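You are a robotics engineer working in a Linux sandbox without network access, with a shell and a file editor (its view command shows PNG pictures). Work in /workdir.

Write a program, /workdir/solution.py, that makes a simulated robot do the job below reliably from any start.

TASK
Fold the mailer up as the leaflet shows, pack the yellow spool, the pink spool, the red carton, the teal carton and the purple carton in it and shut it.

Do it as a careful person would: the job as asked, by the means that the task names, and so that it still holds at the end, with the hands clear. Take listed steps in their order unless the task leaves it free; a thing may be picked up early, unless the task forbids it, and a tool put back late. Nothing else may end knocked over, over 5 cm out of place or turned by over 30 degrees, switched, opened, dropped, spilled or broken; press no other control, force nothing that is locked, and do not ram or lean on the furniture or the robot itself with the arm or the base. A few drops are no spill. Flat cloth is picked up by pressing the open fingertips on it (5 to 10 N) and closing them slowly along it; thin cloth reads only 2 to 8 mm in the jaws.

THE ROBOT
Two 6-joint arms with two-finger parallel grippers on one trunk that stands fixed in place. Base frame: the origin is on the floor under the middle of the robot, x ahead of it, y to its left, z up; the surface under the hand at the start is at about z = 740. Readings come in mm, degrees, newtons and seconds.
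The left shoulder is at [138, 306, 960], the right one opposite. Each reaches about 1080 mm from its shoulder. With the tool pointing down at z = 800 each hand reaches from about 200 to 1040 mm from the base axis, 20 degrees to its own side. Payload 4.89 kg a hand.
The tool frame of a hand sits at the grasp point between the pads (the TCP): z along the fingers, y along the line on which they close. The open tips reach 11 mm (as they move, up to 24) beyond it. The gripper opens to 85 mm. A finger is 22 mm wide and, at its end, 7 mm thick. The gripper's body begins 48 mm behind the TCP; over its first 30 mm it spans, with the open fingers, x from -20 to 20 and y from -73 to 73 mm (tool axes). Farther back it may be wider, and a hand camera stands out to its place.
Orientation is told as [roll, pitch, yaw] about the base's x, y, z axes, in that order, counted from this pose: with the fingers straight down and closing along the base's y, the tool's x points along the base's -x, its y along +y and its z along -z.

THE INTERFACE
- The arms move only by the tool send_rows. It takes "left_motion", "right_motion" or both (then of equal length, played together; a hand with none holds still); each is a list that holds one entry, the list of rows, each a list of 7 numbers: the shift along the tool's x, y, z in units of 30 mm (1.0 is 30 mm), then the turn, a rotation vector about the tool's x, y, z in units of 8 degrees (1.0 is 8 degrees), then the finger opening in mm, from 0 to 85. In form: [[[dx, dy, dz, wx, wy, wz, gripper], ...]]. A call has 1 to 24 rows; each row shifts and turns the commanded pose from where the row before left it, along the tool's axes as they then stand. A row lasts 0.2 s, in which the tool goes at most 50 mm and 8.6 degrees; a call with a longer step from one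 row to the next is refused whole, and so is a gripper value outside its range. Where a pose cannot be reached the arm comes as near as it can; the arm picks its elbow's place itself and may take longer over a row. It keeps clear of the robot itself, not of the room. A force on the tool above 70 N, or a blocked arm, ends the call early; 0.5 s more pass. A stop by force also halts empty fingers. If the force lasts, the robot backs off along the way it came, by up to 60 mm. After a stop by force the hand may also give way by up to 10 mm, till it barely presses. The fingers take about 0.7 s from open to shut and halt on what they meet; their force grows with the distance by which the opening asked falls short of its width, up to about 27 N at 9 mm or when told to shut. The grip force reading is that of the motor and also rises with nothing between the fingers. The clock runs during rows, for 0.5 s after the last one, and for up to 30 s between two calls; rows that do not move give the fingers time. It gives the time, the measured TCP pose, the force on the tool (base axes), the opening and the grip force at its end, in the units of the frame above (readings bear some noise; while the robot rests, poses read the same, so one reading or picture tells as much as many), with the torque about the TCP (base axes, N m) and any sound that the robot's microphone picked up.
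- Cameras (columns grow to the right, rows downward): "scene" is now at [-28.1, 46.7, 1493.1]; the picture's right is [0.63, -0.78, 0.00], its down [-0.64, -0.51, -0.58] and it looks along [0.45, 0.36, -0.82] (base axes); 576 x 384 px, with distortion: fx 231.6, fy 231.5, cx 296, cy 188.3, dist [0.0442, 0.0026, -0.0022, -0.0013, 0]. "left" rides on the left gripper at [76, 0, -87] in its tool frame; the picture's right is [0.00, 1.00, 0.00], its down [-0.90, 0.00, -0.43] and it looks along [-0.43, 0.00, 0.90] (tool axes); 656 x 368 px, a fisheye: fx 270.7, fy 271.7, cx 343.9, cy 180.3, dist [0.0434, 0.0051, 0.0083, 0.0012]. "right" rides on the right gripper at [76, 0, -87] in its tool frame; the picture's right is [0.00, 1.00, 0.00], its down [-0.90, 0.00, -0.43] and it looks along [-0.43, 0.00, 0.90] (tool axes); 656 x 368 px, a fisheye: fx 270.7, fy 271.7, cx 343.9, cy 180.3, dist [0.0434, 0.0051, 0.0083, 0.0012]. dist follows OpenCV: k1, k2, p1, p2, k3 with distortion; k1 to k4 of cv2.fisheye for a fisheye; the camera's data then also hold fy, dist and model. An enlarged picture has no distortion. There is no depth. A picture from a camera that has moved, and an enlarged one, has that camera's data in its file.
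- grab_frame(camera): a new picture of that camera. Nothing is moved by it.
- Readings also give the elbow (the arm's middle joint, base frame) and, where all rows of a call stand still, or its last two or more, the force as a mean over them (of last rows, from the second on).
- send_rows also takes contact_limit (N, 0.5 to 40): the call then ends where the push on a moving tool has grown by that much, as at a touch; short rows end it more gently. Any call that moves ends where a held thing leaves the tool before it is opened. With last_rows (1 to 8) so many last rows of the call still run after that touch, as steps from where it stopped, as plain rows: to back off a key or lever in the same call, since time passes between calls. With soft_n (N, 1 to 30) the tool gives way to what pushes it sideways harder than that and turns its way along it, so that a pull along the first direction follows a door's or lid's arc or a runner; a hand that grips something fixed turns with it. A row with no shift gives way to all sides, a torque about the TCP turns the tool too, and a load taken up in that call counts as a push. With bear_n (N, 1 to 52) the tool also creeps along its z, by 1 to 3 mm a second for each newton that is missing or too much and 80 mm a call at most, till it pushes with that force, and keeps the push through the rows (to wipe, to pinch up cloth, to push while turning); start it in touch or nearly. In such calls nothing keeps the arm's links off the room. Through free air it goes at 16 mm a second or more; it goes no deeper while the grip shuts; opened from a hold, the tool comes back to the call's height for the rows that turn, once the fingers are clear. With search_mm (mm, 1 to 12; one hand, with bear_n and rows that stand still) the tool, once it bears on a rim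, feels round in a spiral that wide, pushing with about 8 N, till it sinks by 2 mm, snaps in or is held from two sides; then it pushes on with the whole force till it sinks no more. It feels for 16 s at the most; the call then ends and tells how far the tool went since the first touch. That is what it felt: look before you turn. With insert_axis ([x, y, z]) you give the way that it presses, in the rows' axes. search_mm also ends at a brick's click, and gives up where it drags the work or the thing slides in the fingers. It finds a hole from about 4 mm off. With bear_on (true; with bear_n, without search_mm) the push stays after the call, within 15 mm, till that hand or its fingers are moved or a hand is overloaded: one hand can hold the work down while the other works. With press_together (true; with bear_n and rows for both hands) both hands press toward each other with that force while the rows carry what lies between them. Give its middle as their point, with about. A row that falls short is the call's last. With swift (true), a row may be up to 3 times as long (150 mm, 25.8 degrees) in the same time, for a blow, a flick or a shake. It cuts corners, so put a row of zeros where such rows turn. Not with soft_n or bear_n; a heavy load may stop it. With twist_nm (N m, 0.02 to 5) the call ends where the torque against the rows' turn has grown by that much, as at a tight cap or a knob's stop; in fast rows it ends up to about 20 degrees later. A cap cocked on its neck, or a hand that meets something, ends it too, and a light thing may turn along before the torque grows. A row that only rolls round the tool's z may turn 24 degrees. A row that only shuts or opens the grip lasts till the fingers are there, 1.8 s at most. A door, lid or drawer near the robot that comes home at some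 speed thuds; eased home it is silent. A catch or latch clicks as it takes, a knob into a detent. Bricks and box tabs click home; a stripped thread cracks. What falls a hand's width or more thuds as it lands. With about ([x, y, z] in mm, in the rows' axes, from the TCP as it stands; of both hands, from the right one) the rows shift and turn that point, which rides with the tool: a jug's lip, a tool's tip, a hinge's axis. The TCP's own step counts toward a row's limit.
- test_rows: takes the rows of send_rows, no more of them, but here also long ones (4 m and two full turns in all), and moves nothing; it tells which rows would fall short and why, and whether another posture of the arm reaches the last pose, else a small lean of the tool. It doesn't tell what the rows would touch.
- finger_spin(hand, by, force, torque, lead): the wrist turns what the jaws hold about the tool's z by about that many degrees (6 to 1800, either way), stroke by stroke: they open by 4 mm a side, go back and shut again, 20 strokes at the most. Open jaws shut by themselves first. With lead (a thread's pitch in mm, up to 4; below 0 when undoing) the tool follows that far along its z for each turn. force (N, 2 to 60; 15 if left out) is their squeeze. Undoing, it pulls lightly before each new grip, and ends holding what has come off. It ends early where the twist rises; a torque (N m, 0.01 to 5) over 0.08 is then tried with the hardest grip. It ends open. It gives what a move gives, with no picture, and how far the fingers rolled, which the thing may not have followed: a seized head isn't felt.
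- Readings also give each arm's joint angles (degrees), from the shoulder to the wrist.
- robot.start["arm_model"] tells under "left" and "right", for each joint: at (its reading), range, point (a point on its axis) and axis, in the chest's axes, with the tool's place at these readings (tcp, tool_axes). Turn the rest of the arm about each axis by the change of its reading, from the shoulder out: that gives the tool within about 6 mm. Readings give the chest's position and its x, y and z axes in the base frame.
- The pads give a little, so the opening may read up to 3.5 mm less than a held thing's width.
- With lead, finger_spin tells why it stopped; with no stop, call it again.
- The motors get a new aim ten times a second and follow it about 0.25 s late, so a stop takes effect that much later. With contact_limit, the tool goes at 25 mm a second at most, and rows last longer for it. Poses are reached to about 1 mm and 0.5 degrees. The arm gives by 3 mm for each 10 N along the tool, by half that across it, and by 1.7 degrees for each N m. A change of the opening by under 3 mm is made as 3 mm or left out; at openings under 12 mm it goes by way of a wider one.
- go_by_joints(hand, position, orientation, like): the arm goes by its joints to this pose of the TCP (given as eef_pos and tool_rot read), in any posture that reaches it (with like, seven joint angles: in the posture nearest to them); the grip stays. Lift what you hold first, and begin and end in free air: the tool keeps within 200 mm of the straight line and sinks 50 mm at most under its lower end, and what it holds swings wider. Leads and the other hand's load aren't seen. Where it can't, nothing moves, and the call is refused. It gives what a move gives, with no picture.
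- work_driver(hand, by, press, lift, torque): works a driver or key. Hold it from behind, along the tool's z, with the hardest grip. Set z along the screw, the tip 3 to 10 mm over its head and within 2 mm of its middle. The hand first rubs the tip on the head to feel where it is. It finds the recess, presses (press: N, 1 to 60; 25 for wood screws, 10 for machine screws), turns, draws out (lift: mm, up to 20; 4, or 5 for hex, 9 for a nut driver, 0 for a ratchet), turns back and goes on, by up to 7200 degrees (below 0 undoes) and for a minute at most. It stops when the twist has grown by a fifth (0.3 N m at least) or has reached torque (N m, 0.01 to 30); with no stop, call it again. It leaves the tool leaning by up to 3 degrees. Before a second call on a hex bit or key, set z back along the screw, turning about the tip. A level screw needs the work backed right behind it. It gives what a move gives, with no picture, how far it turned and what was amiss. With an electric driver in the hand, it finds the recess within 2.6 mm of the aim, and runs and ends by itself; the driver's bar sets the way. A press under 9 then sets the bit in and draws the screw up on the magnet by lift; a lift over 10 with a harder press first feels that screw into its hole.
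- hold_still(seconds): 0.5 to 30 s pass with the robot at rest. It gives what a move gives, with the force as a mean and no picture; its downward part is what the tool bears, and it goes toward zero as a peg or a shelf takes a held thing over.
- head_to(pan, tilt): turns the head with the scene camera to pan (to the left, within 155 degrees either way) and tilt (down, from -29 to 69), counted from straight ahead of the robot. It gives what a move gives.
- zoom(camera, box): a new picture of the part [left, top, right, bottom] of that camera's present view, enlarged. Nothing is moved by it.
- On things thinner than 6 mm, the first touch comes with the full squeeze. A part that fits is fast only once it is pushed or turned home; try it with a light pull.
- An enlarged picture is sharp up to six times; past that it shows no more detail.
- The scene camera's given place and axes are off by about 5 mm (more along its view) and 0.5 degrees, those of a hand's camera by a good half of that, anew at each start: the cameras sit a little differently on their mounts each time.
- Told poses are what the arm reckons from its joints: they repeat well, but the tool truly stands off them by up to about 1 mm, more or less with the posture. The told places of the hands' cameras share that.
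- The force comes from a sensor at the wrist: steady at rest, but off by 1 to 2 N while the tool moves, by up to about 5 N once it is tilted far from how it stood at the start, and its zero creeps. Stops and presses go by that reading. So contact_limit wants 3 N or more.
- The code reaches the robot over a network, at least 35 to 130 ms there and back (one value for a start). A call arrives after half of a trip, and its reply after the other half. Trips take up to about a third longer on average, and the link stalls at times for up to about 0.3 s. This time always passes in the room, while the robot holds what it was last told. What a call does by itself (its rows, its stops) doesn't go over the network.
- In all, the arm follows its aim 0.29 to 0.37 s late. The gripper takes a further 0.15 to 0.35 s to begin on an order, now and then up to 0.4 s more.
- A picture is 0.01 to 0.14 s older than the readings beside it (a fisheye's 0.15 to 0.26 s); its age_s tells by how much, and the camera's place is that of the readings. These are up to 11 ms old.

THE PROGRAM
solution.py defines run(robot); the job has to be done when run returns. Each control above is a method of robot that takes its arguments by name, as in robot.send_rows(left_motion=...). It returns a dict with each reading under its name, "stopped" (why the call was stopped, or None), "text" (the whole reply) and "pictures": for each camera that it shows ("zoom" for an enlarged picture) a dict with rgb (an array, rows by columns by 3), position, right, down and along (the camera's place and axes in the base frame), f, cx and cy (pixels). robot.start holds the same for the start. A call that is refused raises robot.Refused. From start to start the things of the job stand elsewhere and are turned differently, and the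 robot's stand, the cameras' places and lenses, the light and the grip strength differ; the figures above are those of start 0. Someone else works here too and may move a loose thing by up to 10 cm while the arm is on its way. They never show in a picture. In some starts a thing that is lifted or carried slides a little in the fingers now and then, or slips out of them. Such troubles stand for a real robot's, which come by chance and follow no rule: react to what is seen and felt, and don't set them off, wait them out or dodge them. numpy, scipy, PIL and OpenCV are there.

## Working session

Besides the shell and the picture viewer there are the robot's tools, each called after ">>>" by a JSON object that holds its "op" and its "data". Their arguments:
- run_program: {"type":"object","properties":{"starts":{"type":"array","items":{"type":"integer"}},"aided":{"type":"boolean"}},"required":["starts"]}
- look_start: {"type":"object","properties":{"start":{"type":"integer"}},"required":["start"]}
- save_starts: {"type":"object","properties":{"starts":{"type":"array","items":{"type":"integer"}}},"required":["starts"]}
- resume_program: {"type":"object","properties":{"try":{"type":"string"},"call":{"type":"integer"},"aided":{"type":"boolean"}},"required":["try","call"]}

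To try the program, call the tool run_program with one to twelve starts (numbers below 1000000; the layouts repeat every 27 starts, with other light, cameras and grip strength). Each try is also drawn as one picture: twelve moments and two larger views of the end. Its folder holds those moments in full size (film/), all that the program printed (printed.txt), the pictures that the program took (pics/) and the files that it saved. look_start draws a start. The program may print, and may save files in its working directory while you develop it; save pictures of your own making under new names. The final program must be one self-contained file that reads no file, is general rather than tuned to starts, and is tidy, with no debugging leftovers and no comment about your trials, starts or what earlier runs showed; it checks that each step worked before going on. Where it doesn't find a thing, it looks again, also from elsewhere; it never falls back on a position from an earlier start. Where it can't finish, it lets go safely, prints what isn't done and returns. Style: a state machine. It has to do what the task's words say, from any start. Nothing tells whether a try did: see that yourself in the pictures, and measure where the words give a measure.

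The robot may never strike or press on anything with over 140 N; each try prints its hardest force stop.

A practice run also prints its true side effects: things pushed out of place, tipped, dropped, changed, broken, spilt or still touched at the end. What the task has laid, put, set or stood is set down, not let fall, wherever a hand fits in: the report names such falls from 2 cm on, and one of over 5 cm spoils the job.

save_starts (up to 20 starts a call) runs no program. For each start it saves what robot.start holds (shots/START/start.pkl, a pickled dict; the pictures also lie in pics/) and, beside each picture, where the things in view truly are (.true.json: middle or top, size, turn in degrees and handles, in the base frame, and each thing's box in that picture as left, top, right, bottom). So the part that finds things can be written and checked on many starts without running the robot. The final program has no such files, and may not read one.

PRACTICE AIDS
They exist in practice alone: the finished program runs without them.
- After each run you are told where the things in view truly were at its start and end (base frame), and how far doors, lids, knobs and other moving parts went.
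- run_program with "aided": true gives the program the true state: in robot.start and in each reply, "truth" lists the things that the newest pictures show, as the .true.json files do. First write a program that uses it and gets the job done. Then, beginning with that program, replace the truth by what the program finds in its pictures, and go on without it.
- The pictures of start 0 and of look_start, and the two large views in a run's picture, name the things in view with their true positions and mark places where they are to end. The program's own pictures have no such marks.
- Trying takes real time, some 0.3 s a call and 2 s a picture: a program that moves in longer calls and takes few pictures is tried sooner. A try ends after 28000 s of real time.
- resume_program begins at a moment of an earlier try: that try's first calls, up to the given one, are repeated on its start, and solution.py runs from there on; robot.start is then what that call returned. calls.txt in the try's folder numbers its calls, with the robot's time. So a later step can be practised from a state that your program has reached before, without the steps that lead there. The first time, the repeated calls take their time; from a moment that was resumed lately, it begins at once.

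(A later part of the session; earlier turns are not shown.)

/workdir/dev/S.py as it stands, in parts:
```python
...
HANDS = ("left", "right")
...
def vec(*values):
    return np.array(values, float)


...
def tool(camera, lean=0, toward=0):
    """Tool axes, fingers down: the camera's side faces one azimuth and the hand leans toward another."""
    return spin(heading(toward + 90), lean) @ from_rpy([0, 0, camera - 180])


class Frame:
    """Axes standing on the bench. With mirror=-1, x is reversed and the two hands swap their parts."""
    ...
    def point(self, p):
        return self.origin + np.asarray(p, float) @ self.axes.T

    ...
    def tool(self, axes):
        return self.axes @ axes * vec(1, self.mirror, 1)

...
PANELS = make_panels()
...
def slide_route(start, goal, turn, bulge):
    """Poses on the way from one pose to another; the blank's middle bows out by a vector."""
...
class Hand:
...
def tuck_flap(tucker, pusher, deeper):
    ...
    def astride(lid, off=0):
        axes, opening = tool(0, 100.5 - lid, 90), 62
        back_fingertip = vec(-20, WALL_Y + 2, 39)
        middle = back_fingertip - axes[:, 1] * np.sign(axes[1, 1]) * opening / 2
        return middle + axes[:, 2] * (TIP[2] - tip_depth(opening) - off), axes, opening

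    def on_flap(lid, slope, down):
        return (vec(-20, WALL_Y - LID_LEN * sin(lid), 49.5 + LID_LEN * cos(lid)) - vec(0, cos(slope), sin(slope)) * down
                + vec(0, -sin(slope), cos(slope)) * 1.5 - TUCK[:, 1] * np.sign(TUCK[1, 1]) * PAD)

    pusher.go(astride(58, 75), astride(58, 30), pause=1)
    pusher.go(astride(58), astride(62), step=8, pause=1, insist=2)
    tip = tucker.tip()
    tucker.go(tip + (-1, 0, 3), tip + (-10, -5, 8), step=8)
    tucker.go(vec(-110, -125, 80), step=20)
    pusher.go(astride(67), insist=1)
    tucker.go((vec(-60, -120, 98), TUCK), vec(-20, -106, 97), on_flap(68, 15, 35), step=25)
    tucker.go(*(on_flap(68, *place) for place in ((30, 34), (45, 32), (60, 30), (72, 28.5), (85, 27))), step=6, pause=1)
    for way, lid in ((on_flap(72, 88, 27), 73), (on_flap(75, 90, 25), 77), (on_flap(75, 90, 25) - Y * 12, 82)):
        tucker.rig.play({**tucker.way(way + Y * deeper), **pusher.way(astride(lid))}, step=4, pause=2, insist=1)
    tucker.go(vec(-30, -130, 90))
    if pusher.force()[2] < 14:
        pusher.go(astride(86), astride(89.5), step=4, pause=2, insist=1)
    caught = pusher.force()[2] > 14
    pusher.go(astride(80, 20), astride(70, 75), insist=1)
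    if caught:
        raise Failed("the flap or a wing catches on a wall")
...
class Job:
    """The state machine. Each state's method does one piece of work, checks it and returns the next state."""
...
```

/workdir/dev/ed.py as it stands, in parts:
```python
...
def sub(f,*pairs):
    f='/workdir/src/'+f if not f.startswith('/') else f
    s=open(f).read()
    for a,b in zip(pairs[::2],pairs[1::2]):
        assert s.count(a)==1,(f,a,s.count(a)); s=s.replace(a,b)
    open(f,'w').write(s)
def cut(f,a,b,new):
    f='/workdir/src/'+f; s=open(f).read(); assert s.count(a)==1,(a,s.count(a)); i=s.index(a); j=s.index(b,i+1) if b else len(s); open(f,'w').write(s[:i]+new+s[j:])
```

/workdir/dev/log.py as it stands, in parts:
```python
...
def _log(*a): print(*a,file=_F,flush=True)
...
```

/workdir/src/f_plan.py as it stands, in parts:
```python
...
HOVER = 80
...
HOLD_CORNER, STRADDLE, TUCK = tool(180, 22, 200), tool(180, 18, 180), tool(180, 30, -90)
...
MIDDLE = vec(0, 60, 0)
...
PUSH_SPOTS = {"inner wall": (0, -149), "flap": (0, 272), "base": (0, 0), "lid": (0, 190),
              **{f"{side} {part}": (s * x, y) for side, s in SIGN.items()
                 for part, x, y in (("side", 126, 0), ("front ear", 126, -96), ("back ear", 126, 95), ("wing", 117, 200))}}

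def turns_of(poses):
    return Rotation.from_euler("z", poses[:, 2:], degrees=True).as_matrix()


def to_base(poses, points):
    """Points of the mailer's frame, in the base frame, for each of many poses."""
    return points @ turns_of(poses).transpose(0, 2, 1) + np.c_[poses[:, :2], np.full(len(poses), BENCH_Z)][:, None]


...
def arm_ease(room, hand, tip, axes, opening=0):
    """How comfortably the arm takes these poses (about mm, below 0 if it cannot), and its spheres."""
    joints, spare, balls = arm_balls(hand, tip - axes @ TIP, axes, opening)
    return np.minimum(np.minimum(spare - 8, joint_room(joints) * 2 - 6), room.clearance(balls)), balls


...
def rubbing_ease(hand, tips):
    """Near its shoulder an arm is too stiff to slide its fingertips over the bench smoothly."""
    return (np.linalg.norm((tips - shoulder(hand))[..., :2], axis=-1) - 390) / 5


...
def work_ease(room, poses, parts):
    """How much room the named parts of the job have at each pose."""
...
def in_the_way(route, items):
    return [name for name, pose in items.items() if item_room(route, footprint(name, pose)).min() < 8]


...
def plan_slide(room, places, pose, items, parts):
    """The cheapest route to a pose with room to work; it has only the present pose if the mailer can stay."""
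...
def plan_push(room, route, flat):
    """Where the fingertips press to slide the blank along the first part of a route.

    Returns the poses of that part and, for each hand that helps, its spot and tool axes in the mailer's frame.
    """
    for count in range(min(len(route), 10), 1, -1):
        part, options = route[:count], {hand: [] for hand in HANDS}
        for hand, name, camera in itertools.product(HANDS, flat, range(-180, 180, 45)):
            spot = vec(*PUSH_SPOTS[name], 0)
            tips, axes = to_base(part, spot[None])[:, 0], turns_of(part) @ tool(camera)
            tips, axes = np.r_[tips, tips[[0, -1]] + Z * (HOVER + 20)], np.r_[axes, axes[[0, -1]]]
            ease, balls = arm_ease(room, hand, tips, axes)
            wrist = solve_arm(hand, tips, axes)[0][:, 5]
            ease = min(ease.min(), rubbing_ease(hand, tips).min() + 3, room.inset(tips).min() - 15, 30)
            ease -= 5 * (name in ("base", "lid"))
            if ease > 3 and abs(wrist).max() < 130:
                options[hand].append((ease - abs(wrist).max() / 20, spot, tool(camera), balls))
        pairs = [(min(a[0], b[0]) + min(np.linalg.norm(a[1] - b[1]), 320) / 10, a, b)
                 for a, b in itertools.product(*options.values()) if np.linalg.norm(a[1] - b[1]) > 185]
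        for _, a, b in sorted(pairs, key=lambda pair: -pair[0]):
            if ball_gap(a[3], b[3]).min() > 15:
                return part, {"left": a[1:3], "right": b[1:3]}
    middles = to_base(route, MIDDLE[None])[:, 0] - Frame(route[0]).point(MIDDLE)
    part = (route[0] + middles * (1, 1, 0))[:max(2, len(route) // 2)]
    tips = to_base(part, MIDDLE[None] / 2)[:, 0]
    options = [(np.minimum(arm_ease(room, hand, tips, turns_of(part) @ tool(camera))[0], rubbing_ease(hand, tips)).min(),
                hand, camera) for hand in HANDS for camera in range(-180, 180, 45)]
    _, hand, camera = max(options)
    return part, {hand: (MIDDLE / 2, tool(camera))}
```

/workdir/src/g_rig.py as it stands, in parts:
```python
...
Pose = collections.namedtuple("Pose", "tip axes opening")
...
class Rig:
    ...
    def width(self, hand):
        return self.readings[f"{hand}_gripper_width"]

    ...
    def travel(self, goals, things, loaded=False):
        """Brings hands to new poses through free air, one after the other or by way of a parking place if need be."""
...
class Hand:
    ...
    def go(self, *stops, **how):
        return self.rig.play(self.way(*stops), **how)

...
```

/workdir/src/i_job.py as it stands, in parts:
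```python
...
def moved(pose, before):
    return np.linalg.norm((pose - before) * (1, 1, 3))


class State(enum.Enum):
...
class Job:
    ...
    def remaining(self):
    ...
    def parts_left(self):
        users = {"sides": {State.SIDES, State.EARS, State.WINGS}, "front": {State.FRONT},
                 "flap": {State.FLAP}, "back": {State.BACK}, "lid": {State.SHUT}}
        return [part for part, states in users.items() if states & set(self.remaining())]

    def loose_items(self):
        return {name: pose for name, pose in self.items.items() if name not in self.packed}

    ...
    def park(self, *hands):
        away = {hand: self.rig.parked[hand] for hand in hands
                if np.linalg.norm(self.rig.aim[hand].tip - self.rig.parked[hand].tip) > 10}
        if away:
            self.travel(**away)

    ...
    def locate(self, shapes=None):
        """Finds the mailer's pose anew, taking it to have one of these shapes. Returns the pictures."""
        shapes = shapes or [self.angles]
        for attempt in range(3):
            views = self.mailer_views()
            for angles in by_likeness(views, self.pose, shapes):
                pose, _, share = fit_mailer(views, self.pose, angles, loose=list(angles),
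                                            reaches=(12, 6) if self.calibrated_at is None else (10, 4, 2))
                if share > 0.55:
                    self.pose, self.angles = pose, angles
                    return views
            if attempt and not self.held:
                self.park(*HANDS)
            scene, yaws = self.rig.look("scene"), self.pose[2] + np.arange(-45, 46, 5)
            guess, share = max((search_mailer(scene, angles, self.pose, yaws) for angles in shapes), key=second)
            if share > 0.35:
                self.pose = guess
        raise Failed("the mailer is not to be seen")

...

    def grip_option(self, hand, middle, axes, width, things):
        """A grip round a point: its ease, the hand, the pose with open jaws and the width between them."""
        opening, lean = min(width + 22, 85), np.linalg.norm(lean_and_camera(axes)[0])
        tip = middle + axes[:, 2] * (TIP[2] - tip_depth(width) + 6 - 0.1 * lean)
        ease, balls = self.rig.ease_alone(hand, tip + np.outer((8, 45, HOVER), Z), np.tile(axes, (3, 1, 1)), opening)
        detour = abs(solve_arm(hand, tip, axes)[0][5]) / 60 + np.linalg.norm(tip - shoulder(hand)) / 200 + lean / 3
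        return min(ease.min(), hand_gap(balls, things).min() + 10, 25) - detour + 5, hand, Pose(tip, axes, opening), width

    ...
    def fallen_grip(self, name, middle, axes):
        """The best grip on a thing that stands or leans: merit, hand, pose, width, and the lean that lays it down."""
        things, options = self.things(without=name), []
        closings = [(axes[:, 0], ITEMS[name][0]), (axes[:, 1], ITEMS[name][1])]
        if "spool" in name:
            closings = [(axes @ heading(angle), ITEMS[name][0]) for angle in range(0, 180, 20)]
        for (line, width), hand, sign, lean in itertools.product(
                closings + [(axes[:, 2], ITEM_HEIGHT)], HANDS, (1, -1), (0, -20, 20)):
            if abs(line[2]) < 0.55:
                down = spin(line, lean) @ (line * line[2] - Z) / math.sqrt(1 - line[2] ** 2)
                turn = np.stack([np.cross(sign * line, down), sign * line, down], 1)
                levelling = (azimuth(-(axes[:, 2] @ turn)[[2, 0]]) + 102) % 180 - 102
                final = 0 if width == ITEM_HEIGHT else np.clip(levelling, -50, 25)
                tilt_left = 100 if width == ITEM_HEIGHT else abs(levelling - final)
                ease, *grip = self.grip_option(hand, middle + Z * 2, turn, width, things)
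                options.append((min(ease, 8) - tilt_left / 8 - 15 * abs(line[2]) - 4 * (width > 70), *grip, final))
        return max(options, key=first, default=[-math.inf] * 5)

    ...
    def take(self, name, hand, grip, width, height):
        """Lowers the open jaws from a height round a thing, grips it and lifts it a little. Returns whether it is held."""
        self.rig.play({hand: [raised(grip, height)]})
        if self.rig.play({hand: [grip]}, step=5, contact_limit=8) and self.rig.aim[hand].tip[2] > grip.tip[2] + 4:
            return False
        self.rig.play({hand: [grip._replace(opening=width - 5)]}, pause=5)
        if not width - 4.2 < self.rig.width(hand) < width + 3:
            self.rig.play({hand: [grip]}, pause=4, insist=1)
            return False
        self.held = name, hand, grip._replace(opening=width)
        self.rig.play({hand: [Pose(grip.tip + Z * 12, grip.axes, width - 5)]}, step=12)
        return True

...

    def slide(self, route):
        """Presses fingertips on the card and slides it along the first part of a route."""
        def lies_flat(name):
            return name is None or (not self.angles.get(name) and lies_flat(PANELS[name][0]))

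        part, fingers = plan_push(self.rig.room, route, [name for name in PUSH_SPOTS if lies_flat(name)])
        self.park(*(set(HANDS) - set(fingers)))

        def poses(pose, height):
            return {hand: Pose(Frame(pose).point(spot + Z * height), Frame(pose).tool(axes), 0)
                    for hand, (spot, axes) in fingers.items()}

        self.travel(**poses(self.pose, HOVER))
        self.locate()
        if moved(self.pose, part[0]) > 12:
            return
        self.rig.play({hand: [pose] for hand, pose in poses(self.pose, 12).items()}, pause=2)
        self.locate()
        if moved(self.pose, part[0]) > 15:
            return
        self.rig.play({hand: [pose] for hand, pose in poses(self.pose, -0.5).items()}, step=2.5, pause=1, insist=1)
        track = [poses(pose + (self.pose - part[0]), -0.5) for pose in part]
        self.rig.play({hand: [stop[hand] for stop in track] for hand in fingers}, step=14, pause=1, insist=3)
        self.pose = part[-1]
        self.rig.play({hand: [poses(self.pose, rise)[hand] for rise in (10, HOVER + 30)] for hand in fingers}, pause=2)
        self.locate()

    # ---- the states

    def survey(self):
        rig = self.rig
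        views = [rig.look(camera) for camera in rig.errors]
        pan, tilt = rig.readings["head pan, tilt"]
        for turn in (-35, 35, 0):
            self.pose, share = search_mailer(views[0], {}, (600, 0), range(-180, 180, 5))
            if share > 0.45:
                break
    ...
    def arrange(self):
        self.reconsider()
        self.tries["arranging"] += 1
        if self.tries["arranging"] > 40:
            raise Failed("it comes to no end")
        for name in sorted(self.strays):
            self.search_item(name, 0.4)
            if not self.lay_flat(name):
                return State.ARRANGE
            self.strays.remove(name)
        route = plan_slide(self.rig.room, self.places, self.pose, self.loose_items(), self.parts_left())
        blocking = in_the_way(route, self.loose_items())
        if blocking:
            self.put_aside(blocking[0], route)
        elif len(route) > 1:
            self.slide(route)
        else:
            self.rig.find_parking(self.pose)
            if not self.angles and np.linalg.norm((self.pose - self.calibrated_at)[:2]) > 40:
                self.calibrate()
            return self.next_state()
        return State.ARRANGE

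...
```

```bash
cd /workdir && grep -h -B12 -A4 "take:1746.* w52.5" runs/061_start*/log.txt | cut -c1-150 | tail -9; cat dev/ed.py; cat > dev/p1.py <<'EOF'
from ed import *
sub('h_fold', '''    pusher.go(astride(67), insist=1)
    tucker.go((vec(-60, -120, 98), TUCK), vec(-20, -106, 97), on_flap(68, 15, 35), step=25)
    tucker.go(*(on_flap(68, *place) for place in ((30, 34), (45, 32), (60, 30), (72, 28.5), (85, 27))), step=6, pause=1)
''', '''    pusher.go(astride(69.5), insist=1)
    tucker.go((vec(-60, -120, 105), TUCK), vec(-20, -104, 113), on_flap(60, 15, 33), step=25)
    tucker.go(*(on_flap(*place) for place in ((64, 26, 32), (66, 36, 32), (68, 47, 31), (68, 60, 30), (68, 72, 28.5),
                                              (68, 85, 27))), step=6, pause=1)
''')
cut('f_plan', '''    part = (route[0] + middles * (1, 1, 0))''', '\0', '') if False else None
s=open('/workdir/src/f_plan.py').read()
i=s.index('    part = (route[0] + middles * (1, 1, 0))')
s=s[:i]+'''    return plan_drag(room, (route[0] + middles * (1, 1, 0))[:max(2, len(route) // 2)], [MIDDLE / 2], range(-180, 180, 45))


def plan_drag(room, part, spots, cameras):
    """The poses, with the one hand, spot and tool axes that take the mailer through them most easily."""
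    def ease(option):
        hand, spot, camera = option
        tips = to_base(part, spot[None])[:, 0]
        return np.minimum(arm_ease(room, hand, tips, turns_of(part) @ tool(camera))[0], rubbing_ease(hand, tips)).min()

    hand, spot, camera = max(itertools.product(HANDS, spots, cameras), key=ease)
    return part, {hand: (spot, tool(camera))}
'''
s=s.replace('''def turns_of(poses):''','''WALL_SPOTS = [vec(x, -67.5, 28) for x in (-40, 0, 40)]


def turns_of(poses):''',1).replace(''')}}


WALL_SPOTS''',''')}}
WALL_SPOTS''')
open('/workdir/src/f_plan.py','w').write(s)
s=open('/workdir/src/i_job.py').read()
i=s.index('    def slide(self, route):'); j=s.index('    # ---- the states')
s=s[:i]+'''    def slide(self, route):
        """Slides the mailer along the first part of a route: the blank under fingertips, the box by its front wall."""
        def lies_flat(name):
            return name is None or (not self.angles.get(name) and lies_flat(PANELS[name][0]))

        def poses(pose, height, opening):
            return {hand: Pose(Frame(pose).point(spot + Z * height), Frame(pose).tool(axes), opening)
                    for hand, (spot, axes) in fingers.items()}

        def play(*stops, **how):
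            self.rig.play({hand: [stop[hand] for stop in stops] for hand in fingers}, **how)

        if self.is_box():
            (part, fingers), opening = plan_drag(self.rig.room, route[:6], WALL_SPOTS, (0, 180)), 30
        else:
            (part, fingers), opening = plan_push(self.rig.room, route, list(filter(lies_flat, PUSH_SPOTS))), 0
        self.park(*(set(HANDS) - set(fingers)))
        self.travel(**poses(self.pose, HOVER, opening))
        self.locate()
        if moved(self.pose, part[0]) > 12:
            return
        play(poses(self.pose, 12 + opening, opening), pause=2)
        self.locate()
        if moved(self.pose, part[0]) > 15:
            return
        play(poses(self.pose, -0.5, opening), step=2.5, pause=1, insist=1)
        if opening:
            play(poses(self.pose, -0.5, 0), pause=5, insist=1)
        play(*(poses(pose + (self.pose - part[0]), -0.5, 0) for pose in part), step=14, pause=1, insist=3)
        self.pose = part[-1]
        if opening:
            play(poses(self.pose, -0.5, opening), pause=5, insist=1)
        play(poses(self.pose, 10, opening), poses(self.pose, HOVER + 30, opening), pause=2)
        self.locate()

'''+s[j:]
open('/workdir/src/i_job.py','w').write(s)
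sub('i_job','''    def loose_items(self):''','''    def is_box(self):
        return State.BACK not in self.remaining()

    def loose_items(self):''',
'''        route = plan_slide(self.rig.room, self.places, self.pose, self.loose_items(), self.parts_left())
        blocking = in_the_way(route, self.loose_items())
        if blocking:''','''        route, blocking = self.pose[None], []
        if not self.is_box() or work_ease(self.rig.room, route, self.parts_left())[0] < 2:
            route = plan_slide(self.rig.room, self.places, self.pose, self.loose_items(), self.parts_left())
            blocking = in_the_way(route, self.loose_items())
        if blocking:''',
'''    def grip_option(self, hand, middle, axes, width, things):''','''    def grip_option(self, hand, middle, axes, width, things, spare=22):''',
'''min(width + 22, 85), np.linalg.norm''','''min(width + spare, 85), np.linalg.norm''',
'''self.grip_option(hand, middle + Z * 2, turn, width, things)''','''self.grip_option(hand, middle + Z * 2, turn, width, things, spare=15)''',
'''self.rig.width(hand) < width + 3:''','''self.rig.width(hand) < width + 1.5:''',
'''                if share > 0.55:''','''                if share > (0.55, 0.55, 0.45)[attempt]:''')
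EOF
cd dev && python3 p1.py; cd ..; cat src/g_rig.py
```

```text
  307 521.3 pick:1734 r[210.6 -90.6  22.6] F[ 0.6 -0.3  0. ] w73.9 | bw=40 fw=89 iw=92 lfe=90 rbe=94 rfe=90 rlw=93 rs=90 wt=87 
   fit red carton right [ 455. -227.   60.] 0.86 [-1.  0.]
  309 522.7 take:1743 r[210.6 -90.6  22.6] F[ 0.5 -0.2  0. ] w73.9 | bw=40 fw=89 iw=92 lfe=90 rbe=94 rfe=90 rlw=93 rs=90 wt=87 
  310 524.4 take:1744 r[210.6 -90.8  -1.3] F[ 0.1 -0.3  0.2] w73.9 | bw=40 fw=89 iw=92 lfe=90 rbe=94 rfe=90 rlw=93 rs=90 wt=87 
  311 526.9 take:1746 r[210.5 -90.7  -1.1] F[ 0.5 -0.3 -0.2] w52.5 | bw=40 fw=89 iw=92 lfe=90 rbe=94 rfe=90 rlw=93 rs=90 wt=87 
  312 527.9 take:1751 r[210.5 -90.6  10.5] F[ 0.6 -0.5 -0.6] w52.5 | bw=40 fw=89 iw=92 lfe=90 rbe=94 rfe=90 rlw=93 rs=90 wt=87 
   items red[ 455. -227.   60.]e[-1.  0.]
  313 531.1 carry:1774 r[-1.   7.4 57.9] F[ 0.7 -0.6 -0.4] w52.5 | bw=40 fw=89 iw=92 lbe=95 lfe=90 ls=90 rbe=94 rs=90 wt=87 
  @ locate [579.1 -33.6 -99.5] err [-1.9  0.4  0.5] tilt 0 share 0.8 | bw=40 fw=89 iw=92 lbe=95 lfe=90 llw=94 ls=90 lf=49 rbe=94 rfe=90 rlw=93 rs=90 w
import os
def sub(f,*pairs):
    f='/workdir/src/'+f if not f.startswith('/') else f
    s=open(f).read()
    for a,b in zip(pairs[::2],pairs[1::2]):
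        assert s.count(a)==1,(f,a,s.count(a)); s=s.replace(a,b)
    open(f,'w').write(s)
def cut(f,a,b,new):
    f='/workdir/src/'+f; s=open(f).read(); assert s.count(a)==1,(a,s.count(a)); i=s.index(a); j=s.index(b,i+1) if b else len(s); open(f,'w').write(s[:i]+new+s[j:])


# ---------------------------------------------------------------- moving the hands

Pose = collections.namedtuple("Pose", "tip axes opening")
LENS, GAZE = vec(76, 0, -87) - TIP, vec(-0.43, 0, 0.9)
LOAD_BALLS = np.array([(*(heading(a) * 30 + TIP - Z * 8), 10) for a in range(0, 360, 45)])


def raised(pose, height):
    return pose._replace(tip=pose.tip + Z * height)


def hand_gap(balls, things):
    """The room between the hand and wrist of an arm and a tree of points."""
    near = balls[..., :HAND_BALLS + 5, :]
    return (things.query(near[..., :3], distance_upper_bound=70)[0] - near[..., 3]).min(-1)


def turn_between(a, b):
    return np.degrees(Rotation.from_matrix(a.T @ b).as_rotvec())


def blend(a, b, count):
    turn = turn_between(a.axes, b.axes)
    return [Pose(a.tip + (b.tip - a.tip) * t, a.axes @ spin(turn, t), b.opening) for t in np.linspace(0, 1, count + 1)[1:]]


def rows_between(a, b, step):
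    return math.ceil(max(np.linalg.norm(b.tip - a.tip) / step, np.linalg.norm(turn_between(a.axes, b.axes)) / 8, 0.5))


def row(a, b):
    shift = a.axes.T @ (b.tip - b.axes @ TIP - a.tip) + TIP
    return [float(value) for value in (*shift / 30, *turn_between(a.axes, b.axes) / 8, b.opening)]


def lean_and_camera(axes):
    lean = np.cross(Z, -axes[:, 2])
    lean *= math.degrees(math.acos(min(-axes[2, 2], 1))) / (np.linalg.norm(lean) + 1e-9)
    return lean, azimuth(spin(lean, -1) @ axes[:, 0])


def sweep(hand, a, b, count=None):
    """Evenly spaced tips and axes from one pose to another, turning the way that the wrist allows."""
    (lean0, camera0), (lean1, camera1) = lean_and_camera(a.axes), lean_and_camera(b.axes)
    for turn in sorted(wrap(camera1 - camera0) + vec(0, 360, -360), key=abs):
        needed = max(np.linalg.norm(b.tip - a.tip) / 38, math.hypot(turn, np.linalg.norm(lean1 - lean0)) / 7.5)
        times = np.linspace(0, 1, count or int(needed) + 2)
        tips = a.tip + (b.tip - a.tip) * times[:, None]
        axes = np.array([spin(lean0 + (lean1 - lean0) * t, 1) @ tool(camera0 + turn * t) for t in times])
        if abs(np.diff(solve_arm(hand, tips - axes @ TIP, axes)[0][:, 5])).max() < 180:
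            break
    return tips, axes


class Rig:
    """The robot's hands and cameras. Poses are in the base frame and refer to the tip of the shut fingers."""

    def __init__(self, robot):
        self.robot, self.readings = robot, robot.start
        self.errors = {camera: np.zeros(6) for camera in ("scene", *HANDS)}
        self.aim = {hand: self.measured(hand, float(np.clip(self.width(hand), 0, 85))) for hand in HANDS}
        self.unloaded = {hand: np.zeros(3) for hand in HANDS}
        self.heard, self.room, self.parked, self.scene = "", None, {}, None

    def width(self, hand):
        return self.readings[f"{hand}_gripper_width"]

    def measured(self, hand, opening):
        axes = from_rpy(self.readings[f"{hand}_tool_rot"])
        return Pose(self.readings[f"{hand}_eef_pos"] + axes @ TIP, axes, opening)

    def force(self, hand):
        return self.readings[f"{hand}_ft_force"] - self.unloaded[hand]

    def tare(self, hand):
        self.unloaded[hand] = vec(*self.readings[f"{hand}_ft_force"])

    def call(self, control, **arguments):
        try:
            return getattr(self.robot, control)(**arguments)
        except self.robot.Refused as refusal:
            raise Failed(f"{control} was refused: {refusal}") from None

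    def wait(self, seconds):
        self.readings = self.call("hold_still", seconds=seconds)

    def play(self, ways, step=40, pause=0, insist=0, **options):
        """Takes hands through their lists of poses together, going on after up to `insist` stops.

        Returns whether a contact limit ended the move.
        """
        tracks = {hand: [self.aim[hand]] for hand in ways}
        for leg in range(max(map(len, ways.values()))):
            goals = {hand: way[min(leg, len(way) - 1)] for hand, way in ways.items()}
            count = max(rows_between(tracks[hand][-1], goal, step) for hand, goal in goals.items())
            for hand, goal in goals.items():
                tracks[hand] += blend(tracks[hand][-1], goal, count)
        for track in tracks.values():
            track += track[-1:] * pause
        for begin in range(0, len(track) - 1, 24):
            parts = {hand: track[begin:begin + 25] for hand, track in tracks.items()}
            self.readings = self.call("send_rows", **options, **{
                f"{hand}_motion": [[row(a, b) for a, b in zip(part, part[1:])]] for hand, part in parts.items()})
            self.heard += str(self.readings.get("heard") or "")
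            stopped, short = self.readings["stopped"], "out of reach" in self.readings["text"]
            for hand, part in parts.items():
                self.aim[hand] = self.measured(hand, part[-1].opening) if stopped or short else part[-1]
            for hand in set(HANDS) - set(parts):
                if stopped and np.linalg.norm(self.force(hand)) < 4:
                    self.aim[hand] = self.measured(hand, self.aim[hand].opening)
            if stopped and "contact_limit" in options:
                return True
            if stopped and insist:
                done = begin + max(int(re.search(r"row (\d+)|$", stopped)[1] or 0) - 2, 0)
                return self.play({hand: track[done + 1:] for hand, track in tracks.items()}, step, insist=insist - 1)
            if stopped or short:
                raise Failed(stopped or "a pose was out of reach")
        return False

    def crossing(self, hand, start, goal, count, things, loaded):
        """The lowest way from one pose to another that clears the things on the bench, its ease and the arm's spheres."""
        tips, axes = sweep(hand, start, goal, count)
        if loaded:
            tips[:-1, 2] = start.tip[2]
        opening = max(start.opening, goal.opening)
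        lifts = np.arange(0, 230, 6.0)
        lifted = tips + lifts[:, None, None] * Z
        ease, balls = arm_ease(self.room, hand, lifted, np.broadcast_to(axes, lifted.shape + (3,)), opening)
        gap = hand_gap(balls, things)
        if loaded:
            centres = (lifted - axes @ TIP)[:, :, None] + LOAD_BALLS[:, :3] @ axes.transpose(0, 2, 1)
            gap = np.minimum(gap + 6, things.query(centres, distance_upper_bound=70)[0].min(-1) - 8)
        heights = tips[:, 2] + lifts[np.minimum(np.minimum(ease, gap), 8).argmax(0)]
        heights = np.where(heights > tips[:, 2], heights, 0)
        tips[:, 2] = np.maximum(tips[:, 2], ndimage.maximum_filter1d(heights, 3))
        tips[:, 2] = np.minimum(np.maximum.accumulate(tips[:, 2]), np.maximum.accumulate(tips[::-1, 2])[::-1])
        ease, balls = arm_ease(self.room, hand, tips, axes, opening)
        way = [Pose(tip, turn, goal.opening) for tip, turn in zip(tips, axes)]
        return [way[0]._replace(opening=start.opening)] + way[1:] + [goal], ease.min(), balls

    def rehearse(self, stages, things, loaded):
        """The ways for a list of stages, and the least room that the arms have on them."""
        poses, all_ways, worst = dict(self.aim), [], 6
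        for goals in stages:
            count = max(len(sweep(hand, poses[hand], goal)[0]) for hand, goal in goals.items())
            ways, balls = {}, {hand: arm_ease(self.room, hand, *pose)[1][None] for hand, pose in poses.items()}
            for hand, goal in goals.items():
                ways[hand], ease, balls[hand] = self.crossing(hand, poses[hand], goal, count, things, loaded)
                poses[hand], worst = goal, min(worst, ease + 6)
            gaps = ball_gap(balls["left"], balls["right"])
            worst = min(worst, gaps.min() - min(gaps[0], gaps[-1] if goals is stages[-1] else 8, 8) + 8, gaps.min() + 30)
            all_ways.append(ways)
        return worst, all_ways

    def travel(self, goals, things, loaded=False):
        """Brings hands to new poses through free air, one after the other or by way of a parking place if need be."""
        plans = [[goals]] + [[{hand: goals[hand]} for hand in order if hand in goals] for order in (HANDS, HANDS[::-1])]
        for hand in HANDS:
            if OTHER[hand] in goals:
                plans.append([{hand: self.parked[hand]}] + [{h: goals[h]} for h in (OTHER[hand], hand) if h in goals])
        best = None
        for plan in plans:
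            rehearsal = self.rehearse(plan, things, loaded)
            if best is None or rehearsal[0] > best[0] + 1:
                best = rehearsal
            if best[0] >= 6:
                break
        if best[0] < -10:
            raise Failed("the arms have no room for a move")
        for ways in best[1]:
            self.play(ways, step=45, pause=2 * (ways is best[1][-1]))
        for hand in goals:
            aim = self.aim[hand]
            actual = self.measured(hand, aim.opening)
            if np.linalg.norm(actual.tip - aim.tip) > 1.8 or np.linalg.norm(turn_between(actual.axes, aim.axes)) > 0.8:
                self.aim[hand] = actual
            self.tare(hand)

    def view(self, picture, camera):
        mount = self.aim[camera].axes if camera in HANDS else np.array(
            [picture[k] for k in ("right", "down", "along")]).T
        view = View(picture, camera, mount, self.readings, self.errors)
        if camera == "scene":
            self.scene = view
        return self.balanced(view)

    def balanced(self, view):
        points = MAP[::3, ::3][self.room.top[::3, ::3]] if self.room else MAP[::3, ::3].reshape(-1, 3)
        position, (_, _, along) = view.placement()
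        middle = position + along * (position[2] - BENCH_Z) / max(-along[2], 0.5)
        view.balance(points[np.linalg.norm((points - middle)[:, :2], axis=1) < 400][None])
        return view

    def look(self, camera):
        return self.view(self.call("grab_frame", camera=camera)["pictures"][camera], camera)

    def zoom(self, points):
        """An enlarged picture from the scene camera that takes in these points."""
        pixels, size = self.scene.project(points), self.scene.clear.shape[::-1]
        low, high = pixels.min(0) - 12, pixels.max(0) + 12
        half = max((high - low) / (3, 2)) * vec(1.5, 1)
        middle = np.clip((low + high) / 2, half, size - half)
        box = np.clip([middle - half, middle + half], 0, size).ravel()
        picture = self.call("zoom", camera="scene", box=[int(v) for v in box])["pictures"]["zoom"]
        return self.balanced(View(picture, "scene", self.scene.mount, self.readings, self.errors))

    def turn_head(self, pan, tilt):
        self.readings = self.call("head_to", pan=float(pan), tilt=float(tilt))
        return self.look("scene")

    def find_parking(self, work):
        for hand in HANDS:
            tips = grid((320, 380, 440), -SIGN[hand] * np.arange(300, 720, 40), BENCH_Z + 290).reshape(-1, 3)
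            ease = arm_ease(self.room, hand, tips, np.tile(tool(180), (len(tips), 1, 1)))[0]
            away = np.minimum(np.linalg.norm(tips[:, :2] - work[:2], axis=1), 430)
            self.parked[hand] = Pose(tips[(np.minimum(ease, 30) + away / 10 - abs(tips[:, 1]) / 100).argmax()], tool(180), 0)

    def ease_alone(self, hand, tip, axes, opening=0):
        """How comfortably an arm takes these poses while the other one is parked, and its spheres."""
        ease, balls = arm_ease(self.room, hand, tip, axes, opening)
        parked = arm_ease(self.room, OTHER[hand], *self.parked[OTHER[hand]])[1]
        return np.minimum(ease, ball_gap(balls, parked) - 12), balls

    def viewpoints(self, hand, target, count, things, slanting=False):
        """Poses from which a hand's camera looks at a point, from well different sides.

        Slanting views are taken from close by, between the open fingers.
        """
        leans, distances, opening = ((-8,), (230, 290, 350), 85) if slanting else ((20, 0, -15), (310, 370, 450), 0)
        options = []
        for camera, lean, distance in itertools.product(range(0, 360, 20), leans, distances):
            axes = tool(camera, lean, camera + 180)
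            tip = target - axes @ (GAZE * distance + LENS)
            ease, balls = self.ease_alone(hand, tip, axes, opening)
            detour = abs(solve_arm(hand, tip, axes)[0][5]) / (40 if slanting else 12)
            if min(ease, hand_gap(balls, things)) > 12:
                options.append((lean / 3 - distance / 15 - detour, camera, Pose(tip, axes, opening)))
        groups = itertools.combinations(options, min(count, len(options)))
        best = max(groups, key=lambda group: sum(option[0] for option in group)
                   + sum(min(abs(wrap(a[1] - b[1])), 140) / 3 for a, b in itertools.combinations(group, 2)))
        return sorted((option[2] for option in best), key=lambda pose: solve_arm(hand, *pose[:2])[0][5])


class Hand:
    """One hand, moved in a frame on the bench."""

    def __init__(self, rig, name, frame):
        self.rig, self.name, self.frame = rig, name, frame

    def way(self, *stops):
        """Poses for a list of stops: a tip, or a tip (None to stay) with axes (None to keep) and an opening."""
        poses = [self.rig.aim[self.name]]
        for stop in stops:
            tip, axes, opening = (*stop, None)[:3] if isinstance(stop, tuple) else (stop, None, None)
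            last = poses[-1]
            poses.append(Pose(last.tip if tip is None else self.frame.point(tip),
                              last.axes if axes is None else self.frame.tool(axes),
                              last.opening if opening is None else opening))
        return {self.name: poses[1:]}

    def go(self, *stops, **how):
        return self.rig.play(self.way(*stops), **how)

    def grip(self, opening, pause=3):
        self.go((None, None, opening), pause=pause, insist=2)
        return self.rig.width(self.name)

    def aim(self):
        return self.frame.local(self.rig.aim[self.name].tip)

    def tip(self):
        return self.frame.local(self.rig.measured(self.name, 0).tip)

    def force(self):
        return self.rig.force(self.name) @ self.frame.axes

    def rise(self, height):
        tip = self.tip()
        self.go(tip + Z * 10, vec(*tip[:2], max(height, tip[2] + 12)), insist=1)Traceback (most recent call last):
  File "/workdir/dev/p1.py", line 2, in <module>
    sub('h_fold', '''    pusher.go(astride(67), insist=1)
    ~~~^^^^^^^^^^^^^^^^^^^^^^^^^^^^^^^^^^^^^^^^^^^^^^^^^^
        tucker.go((vec(-60, -120, 98), TUCK), vec(-20, -106, 97), on_flap(68, 15, 35), step=25)
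        ^^^^^^^^^^^^^^^^^^^^^^^^^^^^^^^^^^^^^^^^^^^^^^^^^^^^^^^^^^^^^^^^^^^^^^^^^^^^^^^^^^^^^^^
    ...<4 lines>...
                                                  (68, 85, 27))), step=6, pause=1)
                                                  ^^^^^^^^^^^^^^^^^^^^^^^^^^^^^^^^
    ''')
    ^^^^
  File "/workdir/dev/ed.py", line 4, in sub
    s=open(f).read()
      ~~~~^^^
FileNotFoundError: [Errno 2] No such file or directory: '/workdir/src/h_fold'
```

```bash
cd /workdir/dev && sed -i "s/^sub('h_fold'/sub('h_fold.py'/; s/^sub('i_job'/sub('i_job.py'/; /^cut('f_plan'/d" p1.py && python3 p1.py && cd .. && dev/cat && python3 -m pyflakes dev/S.py; cat dev/res
cat > dev/shove.py <<'EOF'

# ---- dev: drag the packed box out of place once, to test the drag by the wall
_shut=Job.shut_lid; _once=[]
def _sh(self):
    if not _once:
        _once.append(1); rs=np.random.RandomState(int(abs(self.pose[0])*1000)%99991)
        goal=self.pose+vec(rs.uniform(-60,60),rs.uniform(-60,60),rs.uniform(-25,25))
        _log('   SHOVE',self.pose,goal); self.slide(slide_route(self.pose,goal,goal[2]-self.pose[2],np.zeros(3))); return State.ARRANGE
    return _shut(self)
_sh.__name__='shut_lid'
Job.shut_lid=_sh
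EOF
dev/build dev/log.py dev/shove.py
```

```text
#!/usr/bin/env python3
# res RUN START CALL [RUN START CALL ...] [extra.py]: build a resume version of solution.py (chooses the snapshot by the hands' places)
import sys,pickle,base64,zlib,subprocess
args=[a for a in sys.argv[1:] if not a.endswith('.py')]; extra=[a for a in sys.argv[1:] if a.endswith('.py')]
S=[]
for run,start,call in zip(args[::3],args[1::3],args[2::3]):
    call=int(call); sn=pickle.load(open(f'/workdir/runs/{run}_start{start}/snaps.pkl','rb'))
    if call not in sn: print(run,start,{k:pickle.loads(v)[0] for k,v in sn.items()}); sys.exit()
    S.append((call,base64.b64encode(zlib.compress(sn[call]))))
open('/workdir/dev/r_.py','w').write(f'''
import base64,zlib
_SS={S!r}
def _resume(robot):
    r=Rig(robot); bl=[(c,zlib.decompress(base64.b64decode(b))) for c,b in _SS]
    c,b=min(bl,key=lambda cb:sum(np.linalg.norm(_pk.loads(cb[1])[3][h][0]-r.aim[h].tip) for h in HANDS))
    return _restore(robot,b,c)
def run(robot):
    J,state=_resume(robot); J.run(state)
''')
subprocess.run(['/workdir/dev/build','dev/log.py','dev/r_.py',*extra])
2193 solution.py
00:15:32
python3.13: No module named pyflakes
```

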